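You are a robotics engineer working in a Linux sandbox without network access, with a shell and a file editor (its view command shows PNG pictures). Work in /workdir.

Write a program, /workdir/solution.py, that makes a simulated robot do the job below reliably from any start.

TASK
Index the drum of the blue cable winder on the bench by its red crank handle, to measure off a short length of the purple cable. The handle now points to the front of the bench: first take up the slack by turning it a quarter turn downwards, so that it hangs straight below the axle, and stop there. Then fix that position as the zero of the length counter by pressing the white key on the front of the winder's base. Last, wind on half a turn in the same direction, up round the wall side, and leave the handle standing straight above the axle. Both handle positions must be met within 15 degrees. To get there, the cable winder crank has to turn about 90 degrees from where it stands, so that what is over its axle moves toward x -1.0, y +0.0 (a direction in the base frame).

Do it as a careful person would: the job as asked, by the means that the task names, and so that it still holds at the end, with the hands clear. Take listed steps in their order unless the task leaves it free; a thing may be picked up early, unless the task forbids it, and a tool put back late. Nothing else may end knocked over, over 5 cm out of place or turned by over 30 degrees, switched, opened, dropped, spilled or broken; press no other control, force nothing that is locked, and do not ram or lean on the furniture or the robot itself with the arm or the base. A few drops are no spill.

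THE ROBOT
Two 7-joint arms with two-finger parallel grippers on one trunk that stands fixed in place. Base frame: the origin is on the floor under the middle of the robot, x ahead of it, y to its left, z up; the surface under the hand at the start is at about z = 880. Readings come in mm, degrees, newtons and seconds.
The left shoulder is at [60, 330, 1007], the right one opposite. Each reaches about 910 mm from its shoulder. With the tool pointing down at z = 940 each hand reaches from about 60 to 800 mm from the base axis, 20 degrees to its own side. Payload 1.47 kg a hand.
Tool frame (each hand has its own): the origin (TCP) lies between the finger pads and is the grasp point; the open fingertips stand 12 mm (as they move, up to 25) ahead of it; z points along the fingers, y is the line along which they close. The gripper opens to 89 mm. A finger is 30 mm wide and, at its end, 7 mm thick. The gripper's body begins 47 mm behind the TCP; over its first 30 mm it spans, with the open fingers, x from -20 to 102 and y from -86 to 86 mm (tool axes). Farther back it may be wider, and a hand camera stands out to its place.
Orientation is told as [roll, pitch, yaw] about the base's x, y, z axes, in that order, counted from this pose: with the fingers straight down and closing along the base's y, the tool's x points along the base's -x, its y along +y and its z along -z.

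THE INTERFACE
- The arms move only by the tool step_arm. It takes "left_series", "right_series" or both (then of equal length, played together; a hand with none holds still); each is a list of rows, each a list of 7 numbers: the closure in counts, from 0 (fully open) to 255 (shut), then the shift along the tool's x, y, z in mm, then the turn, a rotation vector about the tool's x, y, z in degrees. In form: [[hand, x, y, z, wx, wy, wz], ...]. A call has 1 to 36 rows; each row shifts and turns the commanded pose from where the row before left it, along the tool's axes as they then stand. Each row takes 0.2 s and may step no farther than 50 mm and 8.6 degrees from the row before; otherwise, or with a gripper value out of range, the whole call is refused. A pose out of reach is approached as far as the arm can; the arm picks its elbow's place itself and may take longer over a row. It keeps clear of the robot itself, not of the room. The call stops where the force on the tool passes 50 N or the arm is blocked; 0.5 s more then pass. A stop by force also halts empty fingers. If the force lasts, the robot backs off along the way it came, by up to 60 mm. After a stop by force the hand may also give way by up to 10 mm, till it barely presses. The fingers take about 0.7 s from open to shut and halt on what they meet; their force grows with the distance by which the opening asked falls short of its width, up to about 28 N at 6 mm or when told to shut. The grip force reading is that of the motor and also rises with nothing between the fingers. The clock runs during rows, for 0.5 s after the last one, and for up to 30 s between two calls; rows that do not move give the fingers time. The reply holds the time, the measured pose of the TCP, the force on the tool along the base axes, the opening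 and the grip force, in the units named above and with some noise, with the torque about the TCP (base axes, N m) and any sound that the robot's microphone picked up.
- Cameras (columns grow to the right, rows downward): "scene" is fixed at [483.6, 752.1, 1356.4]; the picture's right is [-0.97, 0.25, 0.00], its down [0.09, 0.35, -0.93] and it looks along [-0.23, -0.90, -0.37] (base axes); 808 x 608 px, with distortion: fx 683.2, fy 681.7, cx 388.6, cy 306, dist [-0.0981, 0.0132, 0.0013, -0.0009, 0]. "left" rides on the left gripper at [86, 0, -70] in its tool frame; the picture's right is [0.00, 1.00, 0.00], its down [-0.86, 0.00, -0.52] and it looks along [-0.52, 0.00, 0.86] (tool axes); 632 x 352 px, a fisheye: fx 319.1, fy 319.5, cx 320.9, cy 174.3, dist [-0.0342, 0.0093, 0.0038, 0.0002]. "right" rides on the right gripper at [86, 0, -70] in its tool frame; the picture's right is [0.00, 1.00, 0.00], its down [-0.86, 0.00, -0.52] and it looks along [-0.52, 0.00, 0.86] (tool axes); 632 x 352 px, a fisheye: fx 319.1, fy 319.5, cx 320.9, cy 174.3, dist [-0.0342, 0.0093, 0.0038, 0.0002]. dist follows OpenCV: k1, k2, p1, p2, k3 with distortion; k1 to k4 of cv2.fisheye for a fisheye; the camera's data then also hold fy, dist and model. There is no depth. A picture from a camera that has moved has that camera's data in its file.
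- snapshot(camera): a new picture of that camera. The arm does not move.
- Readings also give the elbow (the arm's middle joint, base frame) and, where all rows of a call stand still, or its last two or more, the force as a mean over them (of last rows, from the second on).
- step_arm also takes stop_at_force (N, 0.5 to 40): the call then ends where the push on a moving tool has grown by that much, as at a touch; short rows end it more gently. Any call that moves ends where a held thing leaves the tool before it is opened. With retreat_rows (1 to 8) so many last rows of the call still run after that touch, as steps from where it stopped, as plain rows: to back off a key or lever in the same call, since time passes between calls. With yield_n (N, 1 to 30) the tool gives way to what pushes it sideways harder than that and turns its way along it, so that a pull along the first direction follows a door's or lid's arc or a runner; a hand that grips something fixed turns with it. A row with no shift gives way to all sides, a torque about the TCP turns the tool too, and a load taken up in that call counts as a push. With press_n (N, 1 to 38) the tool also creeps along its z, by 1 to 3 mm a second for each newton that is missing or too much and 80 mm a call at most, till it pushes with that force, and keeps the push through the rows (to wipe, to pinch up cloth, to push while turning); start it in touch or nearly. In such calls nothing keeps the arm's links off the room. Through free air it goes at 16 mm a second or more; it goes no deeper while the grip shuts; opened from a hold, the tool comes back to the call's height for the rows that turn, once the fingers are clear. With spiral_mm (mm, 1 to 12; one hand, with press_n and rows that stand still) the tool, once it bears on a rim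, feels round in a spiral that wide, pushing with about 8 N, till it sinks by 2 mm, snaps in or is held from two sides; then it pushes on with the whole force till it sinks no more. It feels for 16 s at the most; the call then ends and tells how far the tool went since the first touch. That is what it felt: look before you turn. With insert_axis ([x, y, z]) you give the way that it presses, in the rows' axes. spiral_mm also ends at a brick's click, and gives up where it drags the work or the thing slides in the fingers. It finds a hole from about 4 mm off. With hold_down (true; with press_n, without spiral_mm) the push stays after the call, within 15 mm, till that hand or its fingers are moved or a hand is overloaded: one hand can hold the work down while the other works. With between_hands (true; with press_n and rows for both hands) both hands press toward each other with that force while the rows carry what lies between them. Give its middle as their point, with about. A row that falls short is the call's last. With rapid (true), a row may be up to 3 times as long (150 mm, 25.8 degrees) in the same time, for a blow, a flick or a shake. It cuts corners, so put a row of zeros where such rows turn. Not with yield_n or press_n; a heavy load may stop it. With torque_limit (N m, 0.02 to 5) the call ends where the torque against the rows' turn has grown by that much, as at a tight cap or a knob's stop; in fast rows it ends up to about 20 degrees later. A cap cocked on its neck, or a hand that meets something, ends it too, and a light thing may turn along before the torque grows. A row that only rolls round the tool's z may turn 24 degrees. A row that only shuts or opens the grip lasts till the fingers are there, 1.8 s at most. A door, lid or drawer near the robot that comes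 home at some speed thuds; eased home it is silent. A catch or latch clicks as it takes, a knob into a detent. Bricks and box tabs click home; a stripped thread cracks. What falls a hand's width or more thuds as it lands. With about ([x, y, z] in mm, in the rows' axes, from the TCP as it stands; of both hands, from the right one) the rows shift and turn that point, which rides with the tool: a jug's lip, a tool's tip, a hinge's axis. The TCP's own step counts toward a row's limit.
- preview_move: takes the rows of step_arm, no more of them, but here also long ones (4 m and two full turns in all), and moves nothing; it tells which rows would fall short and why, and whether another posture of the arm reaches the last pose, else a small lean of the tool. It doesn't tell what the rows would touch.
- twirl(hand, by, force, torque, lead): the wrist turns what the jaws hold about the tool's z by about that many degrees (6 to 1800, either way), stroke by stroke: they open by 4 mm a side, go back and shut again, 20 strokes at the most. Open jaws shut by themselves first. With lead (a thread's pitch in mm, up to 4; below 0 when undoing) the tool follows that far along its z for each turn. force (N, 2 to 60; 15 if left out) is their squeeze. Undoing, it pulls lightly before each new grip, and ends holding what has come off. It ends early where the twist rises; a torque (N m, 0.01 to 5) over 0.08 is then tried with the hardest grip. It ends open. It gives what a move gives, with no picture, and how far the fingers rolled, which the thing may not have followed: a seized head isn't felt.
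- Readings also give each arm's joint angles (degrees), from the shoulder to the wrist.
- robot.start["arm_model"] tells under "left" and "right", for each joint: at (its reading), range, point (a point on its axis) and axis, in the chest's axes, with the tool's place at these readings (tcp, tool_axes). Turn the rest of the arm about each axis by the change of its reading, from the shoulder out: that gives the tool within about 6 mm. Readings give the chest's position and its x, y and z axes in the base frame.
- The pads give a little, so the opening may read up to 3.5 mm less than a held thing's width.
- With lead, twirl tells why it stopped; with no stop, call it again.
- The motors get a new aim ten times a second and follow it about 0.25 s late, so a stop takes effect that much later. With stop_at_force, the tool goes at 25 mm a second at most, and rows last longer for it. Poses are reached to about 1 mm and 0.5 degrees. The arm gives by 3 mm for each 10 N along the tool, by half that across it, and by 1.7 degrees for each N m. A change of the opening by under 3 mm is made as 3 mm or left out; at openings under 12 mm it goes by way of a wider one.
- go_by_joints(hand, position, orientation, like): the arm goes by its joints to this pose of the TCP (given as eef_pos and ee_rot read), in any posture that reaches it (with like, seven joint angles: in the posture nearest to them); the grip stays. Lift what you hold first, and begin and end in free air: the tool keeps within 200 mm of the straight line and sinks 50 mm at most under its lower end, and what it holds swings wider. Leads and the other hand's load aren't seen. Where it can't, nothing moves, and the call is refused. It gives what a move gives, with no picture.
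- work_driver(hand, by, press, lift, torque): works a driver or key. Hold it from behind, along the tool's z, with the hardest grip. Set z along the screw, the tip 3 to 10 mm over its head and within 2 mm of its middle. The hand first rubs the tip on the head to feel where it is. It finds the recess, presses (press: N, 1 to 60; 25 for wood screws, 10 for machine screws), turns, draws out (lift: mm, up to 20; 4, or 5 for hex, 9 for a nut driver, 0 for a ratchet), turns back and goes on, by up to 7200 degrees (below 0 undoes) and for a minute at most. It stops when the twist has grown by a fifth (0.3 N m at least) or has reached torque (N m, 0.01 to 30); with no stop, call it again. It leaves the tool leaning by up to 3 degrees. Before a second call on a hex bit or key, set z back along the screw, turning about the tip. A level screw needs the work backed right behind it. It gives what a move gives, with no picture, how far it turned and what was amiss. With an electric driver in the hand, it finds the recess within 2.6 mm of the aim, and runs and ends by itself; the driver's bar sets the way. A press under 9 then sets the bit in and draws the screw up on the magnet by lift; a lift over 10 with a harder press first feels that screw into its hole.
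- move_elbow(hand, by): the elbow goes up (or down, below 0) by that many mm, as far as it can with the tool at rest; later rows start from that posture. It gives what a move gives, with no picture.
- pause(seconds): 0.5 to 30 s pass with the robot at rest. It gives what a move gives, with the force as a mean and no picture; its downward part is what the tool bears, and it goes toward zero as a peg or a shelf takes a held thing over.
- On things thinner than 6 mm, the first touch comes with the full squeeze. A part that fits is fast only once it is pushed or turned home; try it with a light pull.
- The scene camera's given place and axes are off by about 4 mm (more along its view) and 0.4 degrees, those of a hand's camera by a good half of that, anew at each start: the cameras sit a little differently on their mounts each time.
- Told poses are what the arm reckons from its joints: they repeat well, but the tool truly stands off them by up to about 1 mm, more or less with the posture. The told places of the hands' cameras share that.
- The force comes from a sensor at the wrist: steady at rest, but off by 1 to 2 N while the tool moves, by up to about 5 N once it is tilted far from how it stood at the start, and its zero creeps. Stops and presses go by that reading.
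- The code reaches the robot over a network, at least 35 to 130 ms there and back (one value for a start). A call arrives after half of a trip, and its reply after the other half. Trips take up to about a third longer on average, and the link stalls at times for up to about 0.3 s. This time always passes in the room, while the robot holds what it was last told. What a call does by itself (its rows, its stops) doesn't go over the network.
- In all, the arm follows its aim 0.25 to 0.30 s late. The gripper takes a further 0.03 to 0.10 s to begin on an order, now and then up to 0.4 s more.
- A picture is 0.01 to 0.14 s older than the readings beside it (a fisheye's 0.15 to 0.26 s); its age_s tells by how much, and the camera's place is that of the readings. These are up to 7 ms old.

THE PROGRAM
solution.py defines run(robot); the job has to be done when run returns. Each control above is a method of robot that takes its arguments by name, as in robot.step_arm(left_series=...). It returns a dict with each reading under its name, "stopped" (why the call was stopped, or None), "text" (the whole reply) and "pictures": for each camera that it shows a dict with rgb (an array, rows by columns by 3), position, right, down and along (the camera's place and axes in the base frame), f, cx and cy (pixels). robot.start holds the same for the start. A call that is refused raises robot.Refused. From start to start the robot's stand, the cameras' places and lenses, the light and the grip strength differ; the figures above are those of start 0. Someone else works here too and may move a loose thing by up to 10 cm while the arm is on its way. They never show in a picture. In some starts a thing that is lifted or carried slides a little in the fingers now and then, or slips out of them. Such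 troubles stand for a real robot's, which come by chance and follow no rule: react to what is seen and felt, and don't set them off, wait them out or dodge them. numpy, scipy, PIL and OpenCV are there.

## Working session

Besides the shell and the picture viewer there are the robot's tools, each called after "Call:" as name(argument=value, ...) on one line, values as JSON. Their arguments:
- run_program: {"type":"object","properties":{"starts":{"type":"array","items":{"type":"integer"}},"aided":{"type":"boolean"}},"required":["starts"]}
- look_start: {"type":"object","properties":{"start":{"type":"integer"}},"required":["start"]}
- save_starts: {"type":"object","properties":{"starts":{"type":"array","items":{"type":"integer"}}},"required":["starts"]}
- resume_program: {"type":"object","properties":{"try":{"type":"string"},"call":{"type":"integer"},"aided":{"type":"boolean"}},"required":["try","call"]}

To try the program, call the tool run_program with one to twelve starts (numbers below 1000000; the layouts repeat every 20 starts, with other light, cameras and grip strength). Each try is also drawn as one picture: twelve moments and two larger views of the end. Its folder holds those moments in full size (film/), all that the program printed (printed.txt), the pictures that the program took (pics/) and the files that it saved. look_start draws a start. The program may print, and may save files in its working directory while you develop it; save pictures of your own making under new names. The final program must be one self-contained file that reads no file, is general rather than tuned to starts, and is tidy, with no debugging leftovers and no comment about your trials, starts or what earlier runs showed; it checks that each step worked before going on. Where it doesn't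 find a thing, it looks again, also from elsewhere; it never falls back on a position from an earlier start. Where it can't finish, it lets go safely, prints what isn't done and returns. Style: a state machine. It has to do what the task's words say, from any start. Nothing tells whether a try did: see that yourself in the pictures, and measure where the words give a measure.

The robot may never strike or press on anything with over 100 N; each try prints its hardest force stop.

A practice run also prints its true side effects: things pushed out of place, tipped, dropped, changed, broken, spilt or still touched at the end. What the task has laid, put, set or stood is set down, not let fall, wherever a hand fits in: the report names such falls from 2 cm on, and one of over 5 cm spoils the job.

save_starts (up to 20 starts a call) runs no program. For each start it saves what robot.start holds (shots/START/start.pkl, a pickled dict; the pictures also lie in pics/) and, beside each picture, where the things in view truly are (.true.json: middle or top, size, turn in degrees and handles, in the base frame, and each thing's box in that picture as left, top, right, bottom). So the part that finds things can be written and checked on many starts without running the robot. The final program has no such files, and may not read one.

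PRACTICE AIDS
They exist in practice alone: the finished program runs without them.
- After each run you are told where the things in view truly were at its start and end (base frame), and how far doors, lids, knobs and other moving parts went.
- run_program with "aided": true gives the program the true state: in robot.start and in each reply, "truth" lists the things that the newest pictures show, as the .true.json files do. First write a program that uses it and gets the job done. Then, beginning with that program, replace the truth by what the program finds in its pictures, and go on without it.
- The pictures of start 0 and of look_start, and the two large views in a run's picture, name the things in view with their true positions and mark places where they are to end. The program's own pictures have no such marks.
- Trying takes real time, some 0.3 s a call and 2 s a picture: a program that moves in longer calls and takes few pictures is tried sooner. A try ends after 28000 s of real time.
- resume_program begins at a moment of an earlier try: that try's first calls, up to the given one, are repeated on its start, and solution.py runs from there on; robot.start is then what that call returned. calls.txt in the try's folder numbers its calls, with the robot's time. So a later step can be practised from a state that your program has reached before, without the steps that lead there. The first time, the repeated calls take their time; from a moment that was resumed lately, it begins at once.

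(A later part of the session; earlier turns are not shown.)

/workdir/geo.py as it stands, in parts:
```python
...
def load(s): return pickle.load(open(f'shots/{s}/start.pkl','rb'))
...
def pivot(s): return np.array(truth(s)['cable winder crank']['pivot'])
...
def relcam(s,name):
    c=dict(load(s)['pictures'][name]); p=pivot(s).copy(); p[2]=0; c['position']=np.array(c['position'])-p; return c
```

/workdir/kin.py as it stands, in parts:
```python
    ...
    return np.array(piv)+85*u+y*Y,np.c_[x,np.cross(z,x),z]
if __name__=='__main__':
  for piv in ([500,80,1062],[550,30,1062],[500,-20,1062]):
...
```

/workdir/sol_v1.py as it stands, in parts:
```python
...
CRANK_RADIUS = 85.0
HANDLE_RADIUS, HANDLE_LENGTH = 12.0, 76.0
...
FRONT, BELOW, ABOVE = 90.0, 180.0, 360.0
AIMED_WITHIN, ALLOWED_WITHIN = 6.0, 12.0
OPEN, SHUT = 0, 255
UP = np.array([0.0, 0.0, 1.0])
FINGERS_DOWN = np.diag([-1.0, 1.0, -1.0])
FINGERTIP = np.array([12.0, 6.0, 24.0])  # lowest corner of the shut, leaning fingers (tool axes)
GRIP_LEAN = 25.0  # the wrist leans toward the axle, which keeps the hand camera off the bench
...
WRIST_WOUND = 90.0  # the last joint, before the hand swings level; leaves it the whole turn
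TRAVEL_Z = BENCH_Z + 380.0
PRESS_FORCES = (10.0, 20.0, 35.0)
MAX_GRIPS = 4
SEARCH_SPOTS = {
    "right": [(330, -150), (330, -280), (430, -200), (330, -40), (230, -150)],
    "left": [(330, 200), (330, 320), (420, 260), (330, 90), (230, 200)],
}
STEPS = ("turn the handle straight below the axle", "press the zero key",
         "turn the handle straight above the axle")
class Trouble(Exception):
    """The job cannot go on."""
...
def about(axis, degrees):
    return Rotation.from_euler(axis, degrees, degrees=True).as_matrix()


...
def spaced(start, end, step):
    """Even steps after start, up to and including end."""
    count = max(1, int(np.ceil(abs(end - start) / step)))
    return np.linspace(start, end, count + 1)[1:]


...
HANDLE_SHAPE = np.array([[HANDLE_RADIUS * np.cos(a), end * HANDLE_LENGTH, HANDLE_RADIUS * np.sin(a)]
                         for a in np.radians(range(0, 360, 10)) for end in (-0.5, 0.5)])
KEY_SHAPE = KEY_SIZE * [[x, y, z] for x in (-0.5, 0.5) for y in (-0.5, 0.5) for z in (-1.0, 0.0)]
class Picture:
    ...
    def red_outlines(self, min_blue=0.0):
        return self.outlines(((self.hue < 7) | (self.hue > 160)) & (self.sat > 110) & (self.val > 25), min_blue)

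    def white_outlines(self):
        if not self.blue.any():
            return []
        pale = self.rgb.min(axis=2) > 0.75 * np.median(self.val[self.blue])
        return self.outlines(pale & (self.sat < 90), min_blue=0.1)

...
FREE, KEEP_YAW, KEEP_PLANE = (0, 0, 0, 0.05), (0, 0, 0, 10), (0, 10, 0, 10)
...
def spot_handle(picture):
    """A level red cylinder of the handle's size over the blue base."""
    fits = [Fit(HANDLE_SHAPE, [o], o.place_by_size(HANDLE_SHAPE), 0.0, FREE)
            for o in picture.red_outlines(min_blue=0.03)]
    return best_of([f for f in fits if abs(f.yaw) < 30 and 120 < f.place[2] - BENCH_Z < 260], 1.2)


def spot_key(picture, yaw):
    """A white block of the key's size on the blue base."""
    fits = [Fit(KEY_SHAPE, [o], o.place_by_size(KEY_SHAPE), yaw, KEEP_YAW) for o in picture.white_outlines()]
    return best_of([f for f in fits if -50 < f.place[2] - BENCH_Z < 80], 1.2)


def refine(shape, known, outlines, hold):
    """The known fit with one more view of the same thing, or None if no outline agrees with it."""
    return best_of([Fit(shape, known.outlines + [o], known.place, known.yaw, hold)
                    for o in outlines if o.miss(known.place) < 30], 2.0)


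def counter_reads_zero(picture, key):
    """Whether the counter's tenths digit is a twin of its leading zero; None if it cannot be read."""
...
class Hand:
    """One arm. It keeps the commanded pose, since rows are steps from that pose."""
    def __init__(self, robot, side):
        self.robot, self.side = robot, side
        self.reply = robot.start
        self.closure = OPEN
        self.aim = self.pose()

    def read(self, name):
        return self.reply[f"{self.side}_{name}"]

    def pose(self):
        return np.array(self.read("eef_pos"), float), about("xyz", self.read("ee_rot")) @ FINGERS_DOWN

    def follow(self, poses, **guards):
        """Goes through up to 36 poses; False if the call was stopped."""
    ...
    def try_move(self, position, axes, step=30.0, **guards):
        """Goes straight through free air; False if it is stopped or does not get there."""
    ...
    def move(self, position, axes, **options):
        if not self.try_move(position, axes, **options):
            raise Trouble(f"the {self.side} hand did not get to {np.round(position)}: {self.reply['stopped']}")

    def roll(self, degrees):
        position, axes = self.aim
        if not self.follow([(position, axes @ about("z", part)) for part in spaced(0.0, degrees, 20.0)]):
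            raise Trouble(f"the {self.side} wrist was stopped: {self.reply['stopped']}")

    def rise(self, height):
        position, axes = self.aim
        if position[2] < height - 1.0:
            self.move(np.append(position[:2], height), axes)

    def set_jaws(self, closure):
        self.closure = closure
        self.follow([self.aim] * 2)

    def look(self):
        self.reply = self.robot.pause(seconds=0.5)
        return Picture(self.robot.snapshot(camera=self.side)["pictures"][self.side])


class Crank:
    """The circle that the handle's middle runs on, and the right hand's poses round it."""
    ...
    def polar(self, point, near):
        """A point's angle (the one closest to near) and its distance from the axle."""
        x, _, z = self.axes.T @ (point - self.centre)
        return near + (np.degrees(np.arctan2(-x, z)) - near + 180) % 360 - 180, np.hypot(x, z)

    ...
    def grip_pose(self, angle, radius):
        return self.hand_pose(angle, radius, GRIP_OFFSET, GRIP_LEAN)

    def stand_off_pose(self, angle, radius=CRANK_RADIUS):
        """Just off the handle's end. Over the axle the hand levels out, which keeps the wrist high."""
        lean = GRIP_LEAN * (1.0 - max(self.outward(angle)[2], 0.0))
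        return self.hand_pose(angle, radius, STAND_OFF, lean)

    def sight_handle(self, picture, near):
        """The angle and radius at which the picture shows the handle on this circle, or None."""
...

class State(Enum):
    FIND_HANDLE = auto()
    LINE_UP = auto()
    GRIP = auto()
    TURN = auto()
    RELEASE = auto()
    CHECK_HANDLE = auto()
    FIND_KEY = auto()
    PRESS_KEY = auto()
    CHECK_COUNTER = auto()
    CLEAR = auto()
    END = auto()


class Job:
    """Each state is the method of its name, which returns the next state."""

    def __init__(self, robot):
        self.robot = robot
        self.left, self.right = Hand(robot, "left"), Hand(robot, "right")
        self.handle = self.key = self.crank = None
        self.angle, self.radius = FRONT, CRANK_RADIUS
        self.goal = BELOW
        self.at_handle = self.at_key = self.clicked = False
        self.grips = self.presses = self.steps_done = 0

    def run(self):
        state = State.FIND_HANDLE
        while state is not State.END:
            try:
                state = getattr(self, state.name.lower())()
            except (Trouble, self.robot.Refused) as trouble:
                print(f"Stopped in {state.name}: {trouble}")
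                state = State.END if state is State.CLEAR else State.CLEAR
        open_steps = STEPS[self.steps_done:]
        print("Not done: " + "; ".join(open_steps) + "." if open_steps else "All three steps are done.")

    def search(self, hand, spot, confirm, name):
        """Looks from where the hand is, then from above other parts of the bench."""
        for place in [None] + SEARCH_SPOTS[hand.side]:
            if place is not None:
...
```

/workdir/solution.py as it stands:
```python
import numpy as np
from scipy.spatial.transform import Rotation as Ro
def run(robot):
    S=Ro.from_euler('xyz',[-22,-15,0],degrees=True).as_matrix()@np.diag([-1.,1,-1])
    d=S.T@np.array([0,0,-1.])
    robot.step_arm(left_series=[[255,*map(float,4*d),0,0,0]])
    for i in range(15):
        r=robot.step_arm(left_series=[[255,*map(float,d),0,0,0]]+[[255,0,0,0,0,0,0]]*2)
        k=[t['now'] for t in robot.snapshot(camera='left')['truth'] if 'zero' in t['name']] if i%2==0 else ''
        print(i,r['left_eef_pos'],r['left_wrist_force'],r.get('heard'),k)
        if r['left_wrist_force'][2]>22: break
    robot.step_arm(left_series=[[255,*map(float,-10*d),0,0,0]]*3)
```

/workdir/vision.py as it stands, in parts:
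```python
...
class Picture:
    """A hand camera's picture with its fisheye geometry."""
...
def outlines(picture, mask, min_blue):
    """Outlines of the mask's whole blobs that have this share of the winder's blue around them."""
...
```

Call:
resume_program(try="runs/005_start2", call=46, aided=true)

```text
start 2: the program ran to its end; ended at 72 s after 25 calls; force stops 0; side effects: none; picture: runs/006_start2/film.png
truly, at the start (base frame, mm): cable winder crank middle [499.0, -22.0, 1062.0], turned to 90.0 degrees (shut 0.0, open 360.0); cable winder zero key middle [445.0, 100.0, 902.0], slid to -0.0 (shut 0.0, open 3.0); worn power lead second plug middle [456.0, 210.0, 897.0], turned -90.0 degrees; worn power lead first plug middle [456.0, 280.0, 897.0], turned -90.0 degrees; power lead second plug middle [456.0, 355.0, 897.0], turned -90.0 degrees; crimp press left die middle [510.0, -538.0, 987.0], slid to -0.0 (shut 0.0, open 7.0)
truly, at the end (base frame, mm): cable winder crank middle [500.0, -22.0, 1061.0], turned to 179.1 degrees (shut 0.0, open 360.0); cable winder zero key middle [445.0, 100.0, 902.0], slid to -0.0 (shut 0.0, open 3.0); worn power lead second plug middle [456.0, 210.0, 897.0], turned -90.0 degrees; worn power lead first plug middle [456.0, 280.0, 897.0], turned -90.0 degrees; worn power lead middle [665.0, 245.0, 884.0]; crimp press right die middle [510.0, -582.0, 987.0], slid to -0.0 (shut 0.0, open 7.0); power lead middle [665.0, 390.0, 884.0]
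truly, parts that move: cable winder crank turns from 0 (shut) to 360 (open) degrees: 90 at the start, 89.7 to 179.1 on the way, 179.1 at the end; cable winder zero key slides from 0 (shut) to 3 (open) mm: -0 at the start, -0 to 3 on the way, -0 at the end; crimp press left die slides from 0 (shut) to 7 (open) mm: -0 at the start, -0 to -0 on the way, -0 at the end; crimp press right die slides from 0 (shut) to 7 (open) mm: -0 at the start, -0 to -0 on the way, -0 at the end; crimp press lever turns from 0 (shut) to 75 (open) degrees: -0 at the start, -0 to -0 on the way, -0 at the end; safety tester start key slides from 0 (shut) to 3 (open) mm: -0 at the start, -0 to -0 on the way, -0 at the end
0 [445.1, 103.2, 934.9] [0.2, 0.2, -0.4] None [-0.0]
1 [445.1, 103.3, 933.7] [0.2, 0.1, -0.5] None 
2 [445.0, 103.3, 932.9] [0.2, 0.1, -0.3] None [-0.0]
3 [444.9, 103.1, 932.0] [0.4, 0.2, 0.1] None 
4 [445.0, 103.1, 931.5] [0.4, 0.0, 1.4] None [0.2]
5 [445.4, 103.6, 930.6] [0.2, -0.6, 2.0] None 
6 [445.1, 103.6, 929.7] [0.2, 0.0, 2.7] None [1.7]
7 [445.2, 103.6, 928.9] [0.0, 0.2, 3.3] click 
8 [445.5, 103.7, 928.4] [-0.1, 0.5, 3.9] None [2.7]
9 [445.5, 103.7, 928.0] [-0.7, 0.8, 5.4] None 
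10 [445.5, 103.7, 927.9] [-1.2, 1.1, 6.0] None [3.0]
11 [445.4, 103.5, 927.9] [-1.8, 1.4, 7.6] None 
12 [445.4, 103.6, 927.7] [-2.6, 1.8, 9.4] None [3.0]
13 [445.4, 103.6, 927.6] [-3.6, 2.3, 11.1] None 
14 [445.4, 103.6, 927.6] [-4.4, 2.7, 12.9] None [3.0]
```

```bash
cd /workdir; cp sol_v1.py solution.py; python - <<'E'
s=open('solution.py').read()
def rep(a,b):
    global s
    assert s.count(a)==1,(s.count(a),a)
    s=s.replace(a,b)
rep('FINGERTIP = np.array([12.0, 6.0, 24.0])  # lowest corner of the shut, leaning fingers (tool axes)',
    'HAND_YAW = {"left": 20.0, "right": -20.0}  # keeps the last joints away from their limits\n'
    'FINGERTIP = np.array([3.0, 6.0, 24.0])  # on the low edge of the shut, leaning fingers (tool axes)')
rep('PRESS_FORCES = (10.0, 20.0, 35.0)','KEY_LEAN = [-22.0, -15.0]  # about x and y: away from the drum and its post\nKEY_VIEW = 115.0  # how far back along the fingers the key and the counter are looked at\nPRESS_FORCES = (9.0, 18.0, 32.0)')
rep('''        self.closure = OPEN
        self.aim = self.pose()
''','''        self.closure = OPEN
        self.down = about("z", HAND_YAW[side]) @ FINGERS_DOWN
        self.aim = self.pose()
''')
i=s.index('class State(Enum)')
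s=s[:i]+'''class State(Enum):
    FIND_HANDLE = auto()
    LINE_UP = auto()
    CHECK_HANDLE = auto()
    GRIP = auto()
    TURN = auto()
    RELEASE = auto()
    FIND_KEY = auto()
    PRESS_KEY = auto()
    CHECK_COUNTER = auto()
    CONFIRM_ZERO = auto()
    CLEAR = auto()
    END = auto()


class Job:
    """Each state is the method of its name, which returns the next state."""

    def __init__(self, robot):
        self.robot = robot
        self.left, self.right = Hand(robot, "left"), Hand(robot, "right")
        self.handle = self.key = self.crank = None
        self.angle = self.hand_angle = FRONT
        self.radius = CRANK_RADIUS
        self.goal = BELOW
        self.at_handle = self.at_key = self.clicked = False
        self.grips = self.presses = self.steps_done = 0

    def run(self):
        state = State.FIND_HANDLE
        while state is not State.END:
            try:
                state = getattr(self, state.name.lower())()
            except (Trouble, self.robot.Refused) as trouble:
                print(f"Stopped in {state.name}: {trouble}")
                state = State.END if state is State.CLEAR else State.CLEAR
        open_steps = STEPS[self.steps_done:]
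        print("Not done: " + "; ".join(open_steps) + "." if open_steps else "All three steps are done.")

    # States

    def find_handle(self):
        self.handle = self.search(self.right, spot_handle, self.survey_handle, "red handle")
        return State.LINE_UP

    def line_up(self):
        """Winds the wrist up for the three-quarter turn and brings the hand to the handle's end."""
        position, axes = Crank(self.handle).stand_off_pose(FRONT)
        self.right.roll(WRIST_WOUND - self.right.read("joint angles")[6])
        self.right.move(position + 110 * UP, axes)
        for height in (60, 0):
            self.right.move(position + height * UP, axes)
            self.handle = refine(HANDLE_SHAPE, self.handle, self.right.look().red_outlines(), FREE) or self.handle
        self.crank = Crank(self.handle)
        return State.CHECK_HANDLE

    def check_handle(self):
        """Goes on once the free handle is seen at its goal, and else takes hold of it."""
        self.measure_handle()
        out_of_grips = self.grips >= MAX_GRIPS
        if abs(self.angle - self.goal) < (ALLOWED_WITHIN if out_of_grips else AIMED_WITHIN):
            self.grips = 0
            self.steps_done += 1
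            return State.FIND_KEY if self.goal == BELOW else State.CLEAR
        if out_of_grips:
            raise Trouble("the handle cannot be brought to its goal")
        return State.GRIP

    def grip(self):
        self.grips += 1
        self.stand_off(self.angle, self.radius)
        self.at_handle = True
        if not self.right.try_move(*self.crank.grip_pose(self.angle, self.radius), step=5.0, stop_at_force=10.0):
            print("The hand met something on its way onto the handle.")
            return State.RELEASE
        self.right.set_jaws(SHUT)
        if not self.holding():
            print(f"The jaws shut to {self.right.read('grip_width')} mm, which is not the handle.")
            return State.RELEASE
        return State.TURN

    def turn(self):
        """Cranks in short arcs, and then makes up for what the arm gives under the drum's drag."""
        aimed = self.angle
        for end in spaced(aimed, self.goal, 31.0):
            if not self.crank_arc(aimed, end):
                return State.RELEASE
            aimed = end
        lag = self.goal - self.angle
        if abs(lag) > 1.5:
            self.crank_arc(aimed, aimed + np.clip(lag, -10.0, 10.0))
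        return State.RELEASE

    def release(self):
        self.right.set_jaws(OPEN)
        if self.right.read("grip_width") < 2 * HANDLE_RADIUS + 30:
            raise Trouble("the right jaws did not open")
        self.right.move(*self.crank.stand_off_pose(self.hand_angle), step=12.0)
        self.at_handle = False
        return State.CHECK_HANDLE

    def find_key(self):
        if self.presses == len(PRESS_FORCES):
            raise Trouble("the counter could not be zeroed with the handle below the axle")
        yaw = self.crank.yaw
        self.key = self.search(self.left, lambda picture: spot_key(picture, yaw), self.survey_key, "white key")
        return State.PRESS_KEY

    def press_key(self):
        """One press, a little deeper at a time until the key bears the wanted force."""
        force = PRESS_FORCES[self.presses]
        self.presses += 1
        self.left.set_jaws(SHUT)
        self.left.move(*self.key_pose(back=KEY_VIEW))
        self.key = refine(KEY_SHAPE, self.key, self.left.look().white_outlines(), KEEP_YAW) or self.key
        self.at_key = True
        self.left.move(*self.key_pose(back=25.0, above=12.0), step=20.0)
        self.left.move(*self.key_pose(above=10.0), step=4.0, stop_at_force=6.0)
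        unloaded = self.left.read("wrist_force")[2]
        self.clicked = False
        for height in spaced(10.0, -12.0 - force / 2, 2.0):
            went = self.left.follow([self.key_pose(above=height)])
            self.clicked |= "click" in str(self.left.reply.get("heard"))
            if not went or self.left.read("wrist_force")[2] - unloaded > force:
                break
        print("DBG", self.key.place, self.key.misfit, height, self.left.read("eef_pos"), self.left.read("wrist_force"), self.left.read("joint angles"))
        self.leave_key()
        return State.CHECK_COUNTER

    def check_counter(self):
        """Trusts the counter where it can be read, and else the key's click."""
        zero = counter_reads_zero(self.left.look(), self.key)
        print(f"Key pressed. Click heard: {self.clicked}. Counter reads zero: {zero}.")
        self.park_left()
        return State.CONFIRM_ZERO if zero or (zero is None and self.clicked) else State.FIND_KEY

    def confirm_zero(self):
        """The zero only counts if the handle has stayed below the axle meanwhile."""
        self.measure_handle()
        if abs(self.angle - BELOW) < ALLOWED_WITHIN:
            self.steps_done, self.goal = 2, ABOVE
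        else:
            self.steps_done = 0
        return State.GRIP

    def clear(self):
        """Lets go and takes both hands well away from the winder."""
        if self.at_handle:
            self.release()
        if self.crank is not None:
            self.right.rise(self.crank.centre[2] + 190.0)
        if self.left.closure == SHUT:
            self.park_left()
        return State.END

    # Looking

    def search(self, hand, spot, survey, name):
        """Looks from where the hand is, then from above other parts of the bench."""
        for place in [None] + SEARCH_SPOTS[hand.side]:
            if place is not None:
                hand.rise(TRAVEL_Z)
                if not hand.try_move(np.append(place, TRAVEL_Z), hand.down):
                    continue
            seen = spot(hand.look())
            found = seen and survey(seen)
            if found:
                print(f"The {name} is at {np.round(found.place)}.")
                return found
        raise Trouble(f"the {name} was not found")

    def survey_handle(self, handle):
        """Adds two views from above; None if they do not bear the first one out."""
        self.right.rise(TRAVEL_Z)
        for offset in ([-70, -70, 190], [0, -105, 190]):
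            axes = about("z", handle.yaw)
            self.right.move(handle.place + axes @ offset, axes @ self.right.down)
            handle = refine(HANDLE_SHAPE, handle, self.right.look().red_outlines(), FREE)
            if handle is None:
                break
        return handle

    def survey_key(self, key):
        """Adds two views from the side away from the drum; None if they do not bear the first one out."""
        for offset in ([-140, 50, 260], [-80, 100, 220]):
            self.left.move(key.place + self.crank.axes @ offset, self.crank.axes @ self.left.down)
            key = refine(KEY_SHAPE, key, self.left.look().white_outlines(), KEEP_YAW)
            if key is None:
                break
        return key

    def measure_handle(self):
        """Sights the free handle from just off its end, or from a little to the side."""
        for aside, outward in ((0, 0), (15, 0), (-15, 0), (0, -25)):
            self.stand_off(self.angle + aside, CRANK_RADIUS + outward)
            seen = self.crank.sight_handle(self.right.look(), self.angle)
            if seen:
                self.angle, self.radius = seen
                print(f"The handle stands at {self.angle:.1f} degrees.")
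                return
        raise Trouble("the handle is not to be seen on its circle")

    # The right hand at the crank

    def stand_off(self, angle, radius):
        """Goes round beside the crank's circle, rolling the wrist as the crank would."""
        if not FRONT - 30 < angle < ABOVE + 30:
            raise Trouble("the handle is beyond the wrist's range")
        for part in spaced(self.hand_angle, angle, 30.0):
            self.right.move(*self.crank.stand_off_pose(part, radius))
            self.hand_angle = part

    def holding(self):
        return abs(self.right.read("grip_width") - 2 * HANDLE_RADIUS) < 5.0

    def crank_arc(self, start, end):
        """One arc; the next one takes the radius that the handle has held the hand to."""
        path = [self.crank.grip_pose(angle, self.radius) for angle in spaced(start, end, 3.0)]
        went = self.right.follow(path, stop_at_force=30.0)
        self.angle, self.radius = self.crank.polar(self.right.pose()[0], end)
        self.hand_angle = self.angle
        if not went:
            print(f"The turn was stopped at {self.angle:.0f} degrees: {self.right.reply['stopped']}")
        elif not self.holding():
            print(f"The handle left the jaws before {self.angle:.0f} degrees.")
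        return went and self.holding()

    # The left hand at the key

    def key_pose(self, back=0.0, above=0.0):
        """The leaning fingertip on the key, or so far back along the fingers and above it."""
        axes = self.crank.axes @ about("xy", KEY_LEAN) @ self.left.down
        return self.key.place - axes @ FINGERTIP - back * axes[:, 2] + above * UP, axes

    def leave_key(self):
        if self.at_key:
            self.left.move(*self.key_pose(above=15.0), step=8.0)
            self.left.move(*self.key_pose(back=KEY_VIEW))
            self.at_key = False

    def park_left(self):
        self.leave_key()
        self.left.move(self.key.place + self.crank.axes @ [-130, 80, 280], self.crank.axes @ self.left.down)
        self.left.set_jaws(OPEN)


def run(robot):
    Job(robot).run()
'''
open('solution.py','w').write(s)
import geo
print({(d['pictures'][c]['model'],len(d['pictures'][c]['dist']),d['pictures'][c]['rgb'].shape) for d in map(geo.load,range(20)) for c in('left','right')},sorted(round(geo.load(s)['pictures']['right']['f']) for s in range(20)))
E
```

```text
{('fisheye', 4, (352, 632, 3))} [319, 319, 319, 319, 319, 319, 319, 319, 319, 319, 319, 319, 319, 319, 319, 319, 319, 319, 319, 319]
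```

Call:
run_program(starts=[6,11,16])

```text
start 6: the program ran to its end; ended at 99 s after 80 calls; force stops 0; side effects: none; picture: runs/007_start6/film.png
truly, at the start (base frame, mm): cable winder crank middle [499.0, -22.0, 1062.0], turned to 90.0 degrees (shut 0.0, open 360.0); cable winder zero key middle [445.0, 100.0, 902.0], slid to -0.0 (shut 0.0, open 3.0); worn power lead second plug middle [456.0, 210.0, 897.0], turned -90.0 degrees; worn power lead first plug middle [456.0, 280.0, 897.0], turned -90.0 degrees; power lead second plug middle [456.0, 355.0, 897.0], turned -90.0 degrees; power lead first plug middle [456.0, 425.0, 897.0], turned -90.0 degrees
truly, at the end (base frame, mm): cable winder crank middle [500.0, -22.0, 1063.0], turned to 361.0 degrees (shut 0.0, open 360.0); cable winder zero key middle [445.0, 100.0, 902.0], slid to -0.0 (shut 0.0, open 3.0); converter box middle [789.0, -302.0, 1363.0], turned -88.0 degrees; worn power lead second plug middle [456.0, 210.0, 897.0], turned -90.0 degrees; converter box middle [786.0, -138.0, 1363.0], turned -87.0 degrees; worn power lead first plug middle [456.0, 280.0, 897.0], turned -90.0 degrees; power lead second plug middle [456.0, 355.0, 897.0], turned -90.0 degrees; converter box middle [787.0, -454.0, 1363.0], turned -93.0 degrees; converter box middle [787.0, 20.0, 1363.0], turned -92.0 degrees; converter box middle [786.0, 15.0, 1389.0], turned -85.0 degrees; power lead first plug middle [456.0, 425.0, 897.0], turned -90.0 degrees; crimp press right die middle [510.0, -582.0, 987.0], slid to -0.0 (shut 0.0, open 7.0)
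truly, parts that move: cable winder crank turns from 0 (shut) to 360 (open) degrees: 90 at the start, 88.7 to 361 on the way, 361 at the end; cable winder zero key slides from 0 (shut) to 3 (open) mm: -0 at the start, -0 to 3 on the way, -0 at the end; crimp press left die slides from 0 (shut) to 7 (open) mm: -0 at the start, -0 to -0 on the way, -0 at the end; crimp press right die slides from 0 (shut) to 7 (open) mm: -0 at the start, -0 to -0 on the way, -0 at the end; crimp press lever turns from 0 (shut) to 75 (open) degrees: -0 at the start, -0 to -0 on the way, -0 at the end; safety tester start key slides from 0 (shut) to 3 (open) mm: -0 at the start, -0 to -0 on the way, -0 at the end
The red handle is at [ 417. -160. 1059.].
The handle stands at 90.3 degrees.
The handle stands at 179.2 degrees.
The white key is at [444.  99. 903.].
DBG [444.23547275  98.04414086 902.4427997 ] 0.6615362467608548 -7.035714285714285 [443.8, 102.0, 925.4] [-3.2, 2.5, 10.2] [66.4, -17.9, -39.6, 148.2, 5.9, 22.8, -141.7]
Key pressed. Click heard: True. Counter reads zero: True.
The handle stands at 179.1 degrees.
The handle stands at 359.1 degrees.
All three steps are done.

start 11: the program ran to its end; ended at 98 s after 78 calls; force stops 0; side effects: none; picture: runs/007_start11/film.png
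truly, at the start (base frame, mm): cable winder crank middle [499.0, 28.0, 1062.0], turned to 90.0 degrees (shut 0.0, open 360.0); cable winder zero key middle [445.0, 150.0, 902.0], slid to -0.0 (shut 0.0, open 3.0); worn power lead second plug middle [456.0, 260.0, 897.0], turned -90.0 degrees; worn power lead first plug middle [456.0, 330.0, 897.0], turned -90.0 degrees; power lead second plug middle [456.0, 405.0, 897.0], turned -90.0 degrees; crimp press left die middle [510.0, -488.0, 987.0], slid to -0.0 (shut 0.0, open 7.0); converter box middle [786.0, -88.0, 1363.0], turned -87.0 degrees
truly, at the end (base frame, mm): cable winder crank middle [500.0, 28.0, 1063.0], turned to 362.0 degrees (shut 0.0, open 360.0); cable winder zero key middle [445.0, 150.0, 902.0], slid to -0.0 (shut 0.0, open 3.0); worn power lead second plug middle [456.0, 260.0, 897.0], turned -90.0 degrees; converter box middle [789.0, -252.0, 1363.0], turned -88.0 degrees; converter box middle [786.0, -88.0, 1363.0], turned -87.0 degrees; worn power lead first plug middle [456.0, 330.0, 897.0], turned -90.0 degrees; power lead second plug middle [456.0, 405.0, 897.0], turned -90.0 degrees; converter box middle [787.0, -404.0, 1363.0], turned -93.0 degrees; power lead first plug middle [456.0, 475.0, 897.0], turned -90.0 degrees; crimp press left die middle [510.0, -488.0, 987.0], slid to -0.0 (shut 0.0, open 7.0); converter box middle [787.0, 70.0, 1363.0], turned -92.0 degrees; converter box middle [786.0, 65.0, 1389.0], turned -85.0 degrees; crimp press right die middle [510.0, -532.0, 987.0], slid to -0.0 (shut 0.0, open 7.0); crimp press lever middle [579.0, -610.0, 1141.0], turned to -0.0 degrees (shut 0.0, open 75.0)
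truly, parts that move: cable winder crank turns from 0 (shut) to 360 (open) degrees: 90 at the start, 90 to 362 on the way, 362 at the end; cable winder zero key slides from 0 (shut) to 3 (open) mm: -0 at the start, -0 to 3 on the way, -0 at the end; crimp press left die slides from 0 (shut) to 7 (open) mm: -0 at the start, -0 to -0 on the way, -0 at the end; crimp press right die slides from 0 (shut) to 7 (open) mm: -0 at the start, -0 to -0 on the way, -0 at the end; crimp press lever turns from 0 (shut) to 75 (open) degrees: -0 at the start, -0 to -0 on the way, -0 at the end; safety tester start key slides from 0 (shut) to 3 (open) mm: -0 at the start, -0 to -0 on the way, -0 at the end
The red handle is at [ 413. -113. 1060.].
The handle stands at 90.1 degrees.
The handle stands at 180.9 degrees.
The white key is at [444. 154. 903.].
DBG [444.68864264 153.77160498 902.41716403] 0.5196239126984069 -7.035714285714285 [444.2, 158.8, 925.0] [-2.7, 1.0, 12.6] [80.1, -37.2, -63.9, 149.9, -31.4, 30.1, -122.8]
Key pressed. Click heard: True. Counter reads zero: True.
The handle stands at 181.2 degrees.
The handle stands at 361.4 degrees.
All three steps are done.

start 16: the program ran to its end; ended at 105 s after 79 calls; force stops 0; side effects: none; picture: runs/007_start16/film.png
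truly, at the start (base frame, mm): cable winder crank middle [549.0, 28.0, 1062.0], turned to 90.0 degrees (shut 0.0, open 360.0); cable winder zero key middle [495.0, 150.0, 902.0], slid to -0.0 (shut 0.0, open 3.0); worn power lead second plug middle [506.0, 260.0, 897.0], turned -90.0 degrees; worn power lead first plug middle [506.0, 330.0, 897.0], turned -90.0 degrees; power lead second plug middle [506.0, 405.0, 897.0], turned -90.0 degrees
truly, at the end (base frame, mm): cable winder crank middle [550.0, 28.0, 1063.0], turned to 360.1 degrees (shut 0.0, open 360.0); cable winder zero key middle [495.0, 150.0, 902.0], slid to -0.0 (shut 0.0, open 3.0); worn power lead second plug middle [506.0, 260.0, 897.0], turned -90.0 degrees; converter box middle [836.0, -88.0, 1363.0], turned -87.0 degrees; worn power lead first plug middle [506.0, 330.0, 897.0], turned -90.0 degrees; power lead second plug middle [506.0, 405.0, 897.0], turned -90.0 degrees; converter box middle [837.0, -404.0, 1363.0], turned -93.0 degrees; converter box middle [837.0, 70.0, 1363.0], turned -92.0 degrees; power lead first plug middle [506.0, 475.0, 897.0], turned -90.0 degrees; converter box middle [836.0, 65.0, 1389.0], turned -85.0 degrees; crimp press right die middle [560.0, -532.0, 987.0], slid to -0.0 (shut 0.0, open 7.0)
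truly, parts that move: cable winder crank turns from 0 (shut) to 360 (open) degrees: 90 at the start, 89.7 to 360.1 on the way, 360.1 at the end; cable winder zero key slides from 0 (shut) to 3 (open) mm: -0 at the start, -0 to 3 on the way, -0 at the end; crimp press left die slides from 0 (shut) to 7 (open) mm: -0 at the start, -0 to -0 on the way, -0 at the end; crimp press right die slides from 0 (shut) to 7 (open) mm: -0 at the start, -0 to -0 on the way, -0 at the end; crimp press lever turns from 0 (shut) to 75 (open) degrees: -0 at the start, -0 to -0 on the way, -0 at the end; safety tester start key slides from 0 (shut) to 3 (open) mm: -0 at the start, -0 to -0 on the way, -0 at the end
The red handle is at [ 467. -111. 1059.].
The handle stands at 90.2 degrees.
The handle stands at 180.0 degrees.
The white key is at [496. 144. 898.].
DBG [495.03090062 145.00427164 902.05945109] 0.9095997841862892 -5.142857142857142 [494.7, 149.7, 925.8] [-3.8, 0.7, 9.9] [71.3, -13.4, -52.7, 141.3, 14.4, 26.8, -157.3]
Key pressed. Click heard: True. Counter reads zero: True.
The handle stands at 180.0 degrees.
The handle stands at 359.6 degrees.
All three steps are done.
```

```bash
cd /workdir; cp solution.py sol_v2.py; cat > margins.py <<'E'
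import sys,glob,json,re,cv2,numpy as np
import sol_v2 as S, geo
from sol_v2 import *
def loadp(f):
    d=json.load(open(f[:-4]+'.json'));d['rgb']=cv2.imread(f)[:,:,::-1].copy();return d
PIV={0:[500,80],1:[550,30],2:[500,-20],3:[500,30]}
def piv(s): return geo.pivot(s%20)
def disturb(d,k):
    g,cast,bl=k;d=dict(d);im=d['rgb'].astype(np.float32)*g*np.array(cast)
    if bl: im=cv2.GaussianBlur(im,(0,0),bl)
    d['rgb']=np.clip(im+np.random.default_rng(0).normal(0,2 if g!=1 else 0,im.shape),0,255).astype(np.uint8);return d
KS=[(1,(1,1,1),0),(.65,(1,1,1),0),(1.35,(1,1,1),0),(1.001,(1.12,1,.88),0),(1.001,(.88,1,1.12),0),(1.001,(1,1,1),1.0)]
orig=cv2.matchTemplate;last=[0]
def mt(*a):
    r=orig(*a);last[0]=r.max();return r
cv2.matchTemplate=mt
if __name__=='__main__':
  for run in sys.argv[1:]:
    s=int(re.search(r'start(\d+)',run)[1]);p=piv(s)
    R=[loadp(f) for f in sorted(glob.glob(run+'/pics/*right.png'))][1:];L=[loadp(f) for f in sorted(glob.glob(run+'/pics/*left.png'))][1:]
    for k in KS:
        r=[Picture(disturb(d,k)) for d in R];l=[Picture(disturb(d,k)) for d in L];o=[]
        h=spot_handle(r[0])
        for P in r[1:5]:
            o.append('%.2f'%h.misfit if h else 'X')
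            if h: h=refine(HANDLE_SHAPE,h,P.red_outlines(),FREE)
        if h:
            c=Crank(h);o.append('%.2f %s y%.1f'%(h.misfit,np.round(c.centre-p-[0,-140,0]),h.yaw))
            for P,a in zip(r[5:],(90,180,180,360)):
                v=c.sight_handle(P,a);o.append('(%.0f,%.0f)'%v if v else 'X')
        h=spot_key(l[0],0);o.append('|')
        for P in l[1:4]:
            o.append('%.2f'%h.misfit if h else 'X')
            if h: h=refine(KEY_SHAPE,h,P.white_outlines(),KEEP_YAW)
        if h:
            o.append('%.2f %s'%(h.misfit,np.round(h.place-p-[-55,120,-157])))
            for P in l[3:5]: last[0]=0;o.append(str(counter_reads_zero(P,h))+'%.2f'%last[0])
        print(s,KS.index(k),' '.join(o))
E
python margins.py runs/007_start6 runs/007_start11 runs/007_start16; python - <<'E'
import cv2,glob,numpy as np
ims=[]
for s in (6,11,16):
    ims.append(np.hstack([cv2.imread(sorted(glob.glob(f'runs/007_start{s}/pics/*left.png'))[-1]),cv2.imread(sorted(glob.glob(f'runs/007_start{s}/pics/*right.png'))[-2 if s!=11 else -1])]))
cv2.imwrite('v1.png',np.vstack(ims))
E
```

```text
6 0 0.37 0.42 0.41 1.62 1.45 [-1. -0.  3.] y0.3 (90,85) (179,88) (179,88) (359,83) | 0.24 0.52 0.52 0.66 [-1. -2. -3.] False0.37 True0.99
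6 1 0.38 0.45 0.43 1.65 1.44 [-1. -1.  2.] y0.0 (90,85) (179,88) (179,88) (359,83) | 0.25 0.52 0.53 0.67 [-1. -2. -2.] False0.37 True0.99
6 2 0.37 0.45 0.43 1.68 1.57 [-1. -0.  3.] y0.5 (90,85) (179,88) (179,88) (359,82) | 0.25 0.49 0.50 0.65 [-1. -2. -3.] False0.35 True0.99
6 3 0.36 0.42 0.41 1.36 1.32 [-1. -1.  3.] y0.3 (90,85) (179,88) (179,88) (359,83) | 0.29 0.49 0.48 0.55 [-1. -2. -1.] False0.36 True0.98
6 4 0.38 0.44 0.54 1.95 1.72 [-1. -1.  3.] y0.1 (90,85) X X (359,83) | 0.26 0.70 0.66 0.75 [ 0. -2. -4.] False0.36 True0.99
6 5 0.39 0.46 0.48 1.72 1.64 [-1. -0.  3.] y0.6 (90,85) (179,88) (179,88) (359,82) | 0.33 0.55 0.54 0.62 [-2. -2. -1.] False0.34 True0.98
11 0 0.49 0.69 0.71 X | 0.23 0.35 0.47 0.52 [-0.  4. -3.] False0.37 True0.98
11 1 0.44 0.72 0.73 X | 0.24 0.33 0.49 0.49 [-0.  4. -3.] False0.37 True0.98
11 2 0.43 0.70 0.71 X | 0.23 0.35 0.47 0.50 [-0.  4. -2.] False0.36 True0.98
11 3 0.45 0.65 0.65 1.89 1.78 [-3. -3.  0.] y-0.2 (91,86) (181,87) (181,87) (361,89) | 0.31 0.41 0.51 0.53 [-1.  4. -2.] False0.37 True0.98
11 4 0.48 0.78 0.88 X | 0.26 0.31 0.52 0.53 [ 1.  3. -4.] False0.38 True0.99
11 5 0.42 0.70 0.72 X | 0.38 0.46 0.55 0.56 [-1.  4. -1.] False0.37 True0.98
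16 0 0.34 0.42 0.48 1.58 1.41 [-0. -2.  1.] y0.0 (90,85) (180,87) (180,87) (360,85) | 0.25 0.67 0.61 0.91 [ 0. -5. -3.] False0.37 True0.99
16 1 0.30 0.39 0.42 1.57 1.37 [-0. -2.  1.] y-0.3 (90,85) (180,87) (180,87) (360,85) | 0.40 0.63 0.58 0.87 [ 0. -5. -3.] False0.35 True0.99
16 2 0.30 0.39 0.43 1.48 1.32 [-0. -1.  1.] y0.3 (90,85) (180,86) (180,86) (360,84) | 0.31 0.67 0.60 0.89 [-0. -5. -3.] False0.33 True0.99
16 3 0.30 0.50 0.51 1.37 1.39 [-1. -1.  2.] y0.4 (90,85) (180,87) (180,87) (360,84) | 0.29 0.49 0.57 0.76 [-1. -5. -1.] False0.35 True0.99
16 4 0.38 0.45 0.59 1.75 1.55 [-0. -2.  1.] y-0.3 (90,85) X X (360,85) | 0.21 0.75 0.71 1.00 [ 2. -6. -6.] False0.35 True0.99
16 5 0.30 0.40 0.45 1.54 1.46 [-1. -1.  2.] y0.6 (90,85) (180,87) (180,87) (360,84) | 0.36 0.61 0.61 0.89 [-0. -5. -2.] False0.35 True0.98
```

View /workdir/v1.png

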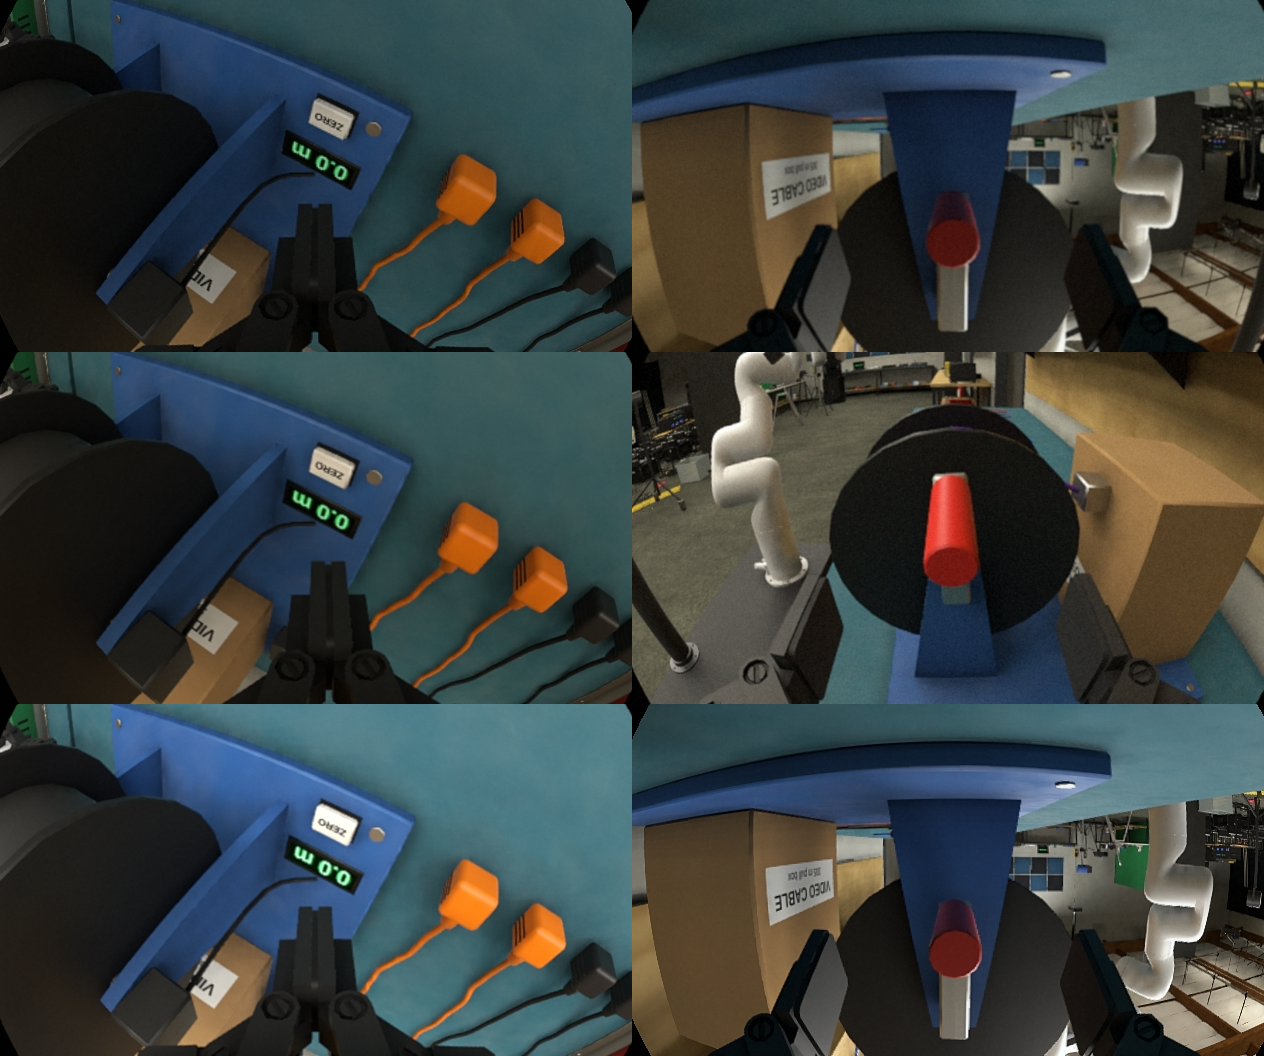

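```bash
cd /workdir; python - <<'E'
from margins import *
ims=[]
for run,idx,k in (('runs/007_start11',4,0),('runs/007_start11',5,0),('runs/007_start6',7,0),('runs/007_start6',7,4),('runs/007_start16',7,4)):
    P=Picture(disturb(loadp(sorted(glob.glob(run+'/pics/*right.png'))[idx]),KS[k]))
    im=cv2.resize(P.rgb[:,:,::-1],None,fx=2,fy=2,interpolation=cv2.INTER_CUBIC)
    for lo,col in((160,(0,255,255)),(135,(0,255,0))):
        m=(((P.hue<7)|(P.hue>lo))&(P.sat>110)&(P.val>25)).astype(np.uint8)
        m=cv2.resize(cv2.morphologyEx(m,cv2.MORPH_CLOSE,np.ones((3,3),np.uint8)),None,fx=2,fy=2,interpolation=cv2.INTER_NEAREST)
        cv2.drawContours(im,cv2.findContours(m,cv2.RETR_EXTERNAL,cv2.CHAIN_APPROX_NONE)[0],-1,col,1)
    ims.append(im[300:640,(260 if idx==4 else 500):(560 if idx==4 else 800)])
cv2.imwrite('v1.png',np.hstack(ims))
E
```

```text
(no output)
```

View /workdir/v1.png

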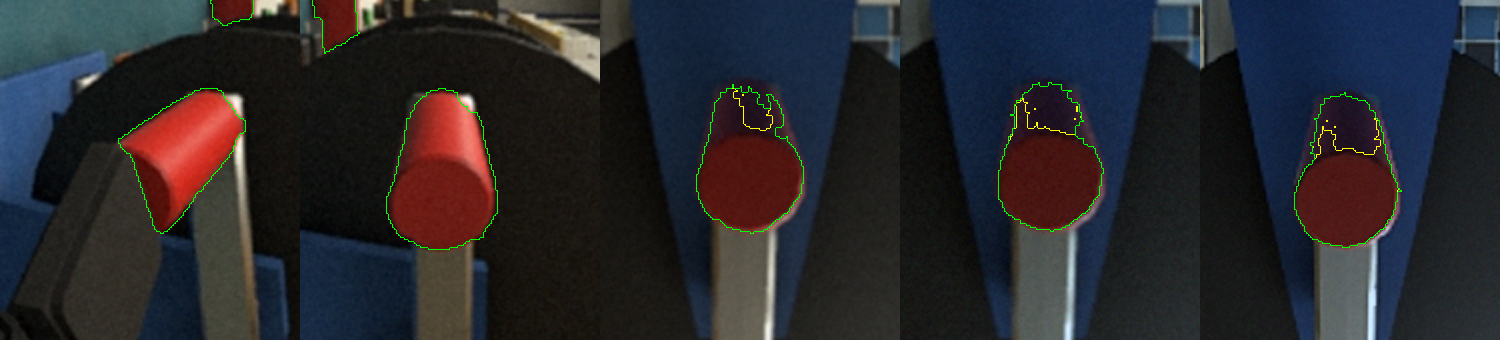

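```bash
cd /workdir; python - <<'E'
s=open('solution.py').read()
def rep(a,b):
    global s
    assert s.count(a)==1,(s.count(a),a)
    s=s.replace(a,b)
rep('''        return self.outlines(((self.hue < 7) | (self.hue > 160)) & (self.sat > 110) & (self.val > 25), min_blue)
''','''        """Red reaches into purple here, since the handle's underside mirrors the blue base."""
        return self.outlines(((self.hue < 7) | (self.hue > 130)) & (self.sat > 100) & (self.val > 15), min_blue)
''')
rep('''        for height in (60, 0):
            self.right.move(position + height * UP, axes)
            self.handle = refine(HANDLE_SHAPE, self.handle, self.right.look().red_outlines(), FREE) or self.handle
''','''        self.right.move(position, axes)
        self.handle = refine(HANDLE_SHAPE, self.handle, self.right.look().red_outlines(), FREE) or self.handle
''')
import re
s=re.sub(r' *print\("DBG".*\n','',s)
open('solution.py','w').write(s);open('sol_v2.py','w').write(s)
m=open('margins.py').read()
m=m.replace("L=[loadp","R=R[:3]+R[-5:];L=[loadp").replace("r[1:5]","r[1:4]").replace("r[5:]","r[4:]").replace("(1.001,(1,1,1),1.0)]","(1.001,(1,1,1),1.0),(.7,(.82,1,1.18),0.7),(1.2,(1.18,1,.82),0.7)]")
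open('margins.py','w').write(m)
E
python margins.py runs/007_start6 runs/007_start11 runs/007_start16
cat > first.py <<'E'
from margins import *
import pickle,os
for k in KS:
    bad=[];mh=mk=0;eh=ek=0
    for s in sorted(map(int,os.listdir('shots'))):
        d=geo.load(s);p=geo.pivot(s)
        h=spot_handle(Picture(disturb(d['pictures']['right'],k)));q=spot_key(Picture(disturb(d['pictures']['left'],k)),0)
        if not h: bad.append(('h',s))
        else: mh=max(mh,h.misfit);eh=max(eh,np.linalg.norm(h.place-p-[-85,-140,0]))
        if not q: bad.append(('k',s))
        else: mk=max(mk,q.misfit);ek=max(ek,np.linalg.norm(q.place-p-[-55,120,-157]))
    print(k,bad,'%.2f %.0f %.2f %.0f'%(mh,eh,mk,ek))
E
python first.py
```

```text
6 0 0.42 0.44 0.42 0.96 [-1. -1.  2.] y0.4 (90,86) (179,88) (179,87) (359,83) | 0.24 0.52 0.52 0.66 [-1. -2. -3.] False0.37 True0.99
6 1 0.45 0.49 0.47 1.24 [-1. -0.  2.] y0.7 (89,85) (179,88) (179,87) (359,83) | 0.25 0.52 0.53 0.67 [-1. -2. -2.] False0.37 True0.99
6 2 0.48 0.48 0.46 1.04 [-1. -0.  2.] y0.7 (90,86) (179,88) (179,87) (359,83) | 0.25 0.49 0.50 0.65 [-1. -2. -3.] False0.35 True0.99
6 3 0.41 0.46 0.46 1.90 [-1.  1.  2.] y1.8 (90,86) (179,87) (179,87) (359,81) | 0.29 0.49 0.48 0.55 [-1. -2. -1.] False0.36 True0.98
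6 4 0.49 0.53 0.56 1.21 [-1.  0.  2.] y0.8 (90,85) (179,88) (179,87) (359,83) | 0.26 0.70 0.66 0.75 [ 0. -2. -4.] False0.36 True0.99
6 5 0.48 0.50 0.47 1.20 [-1.  0.  2.] y1.2 (90,86) (179,87) (179,87) (359,82) | 0.33 0.55 0.54 0.62 [-2. -2. -1.] False0.34 True0.98
6 6 0.53 0.60 0.63 1.25 [-1. -0.  2.] y0.5 (90,85) (179,88) (179,87) (359,83) | 0.29 0.90 0.88 1.00 [ 2. -3. -7.] False0.33 True0.98
6 7 0.60 0.64 0.57 1.73 [-1.  2.  2.] y2.3 (90,86) (179,87) (179,87) (359,81) | 0.30 0.42 0.91 1.44 [-3. -2.  2.] False0.35 True0.98
11 0 0.44 0.69 0.68 0.79 [-3. -3. -1.] y-0.0 (90,86) (181,86) (181,86) (361,90) | 0.23 0.35 0.47 0.52 [-0.  4. -3.] False0.37 True0.98
11 1 0.49 0.72 0.72 1.50 [-3. -2.  0.] y0.5 (90,86) (181,87) (181,87) (361,89) | 0.24 0.33 0.49 0.49 [-0.  4. -3.] False0.37 True0.98
11 2 0.43 0.69 0.71 0.92 [-3. -3. -1.] y0.3 (90,86) (181,86) (181,86) (362,89) | 0.23 0.35 0.47 0.50 [-0.  4. -2.] False0.36 True0.98
11 3 0.44 0.67 0.62 1.35 [-3. -2.  0.] y1.0 (91,86) (181,86) (181,87) (362,88) | 0.31 0.41 0.51 0.53 [-1.  4. -2.] False0.37 True0.98
11 4 0.54 0.83 0.82 1.02 [-3. -3. -1.] y0.1 (90,86) (181,86) (181,86) (361,90) | 0.26 0.31 0.52 0.53 [ 1.  3. -4.] False0.38 True0.99
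11 5 0.46 0.73 0.70 1.23 [-3. -2.  0.] y1.0 (91,86) (181,86) (181,87) (362,88) | 0.38 0.46 0.55 0.56 [-1.  4. -1.] False0.37 True0.98
11 6 0.51 0.76 0.84 1.13 [-3. -3. -1.] y0.0 (90,86) (181,86) (181,87) (361,90) | 0.31 0.51 0.73 0.76 [ 1.  3. -6.] False0.35 True0.99
11 7 0.41 0.69 0.63 1.41 [-3. -2. -0.] y1.0 (91,86) (181,86) (181,86) (362,88) | X X X
16 0 0.26 0.37 0.41 0.71 [-0. -2.  1.] y0.1 (90,86) (180,86) (180,86) (360,85) | 0.25 0.67 0.61 0.91 [ 0. -5. -3.] False0.37 True0.99
16 1 0.23 0.38 0.39 1.09 [-1. -1.  1.] y0.9 X (180,87) (180,87) (360,84) | 0.40 0.63 0.58 0.87 [ 0. -5. -3.] False0.35 True0.99
16 2 0.28 0.36 0.39 0.74 [-0. -2.  1.] y0.2 (90,86) (180,86) (180,86) (360,85) | 0.31 0.67 0.60 0.89 [-0. -5. -3.] False0.33 True0.99
16 3 0.33 0.47 0.49 1.11 [-1. -1.  1.] y1.0 (90,86) (180,86) (180,86) (360,84) | 0.29 0.49 0.57 0.76 [-1. -5. -1.] False0.35 True0.99
16 4 0.31 0.41 0.49 0.86 [-0. -2.  1.] y0.2 (90,85) (180,86) (180,86) (360,85) | 0.21 0.75 0.71 1.00 [ 2. -6. -6.] False0.35 True0.99
16 5 0.28 0.43 0.42 0.93 [-0. -1.  1.] y0.8 (90,86) (180,86) (180,86) (360,84) | 0.36 0.61 0.61 0.89 [-0. -5. -2.] False0.35 True0.98
16 6 0.33 0.43 0.59 1.11 [-0. -1.  1.] y0.6 (90,86) (180,86) (180,86) (360,84) | 0.25 0.91 0.90 1.21 [ 4. -6. -9.] False0.32 True0.99
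16 7 0.35 0.48 0.49 1.28 [-0. -0.  1.] y1.3 (90,86) (180,86) (180,86) (360,84) | 0.29 0.50 0.75 0.94 [-3. -4.  2.] False0.37 True0.99
(1, (1, 1, 1), 0) [] 0.55 7 0.43 22
(0.65, (1, 1, 1), 0) [] 0.58 7 0.45 23
(1.35, (1, 1, 1), 0) [] 0.57 7 0.43 23
(1.001, (1.12, 1, 0.88), 0) [] 0.52 9 0.46 25
(1.001, (0.88, 1, 1.12), 0) [] 0.54 8 0.34 36
(1.001, (1, 1, 1), 1.0) [] 0.58 6 0.43 17
(0.7, (0.82, 1, 1.18), 0.7) [('k', 3)] 0.62 9 0.47 78
(1.2, (1.18, 1, 0.82), 0.7) [('k', 0), ('k', 2), ('k', 5), ('k', 11), ('h', 12), ('k', 12), ('h', 18), ('k', 18), ('k', 19)] 0.52 8 0.59 32
```

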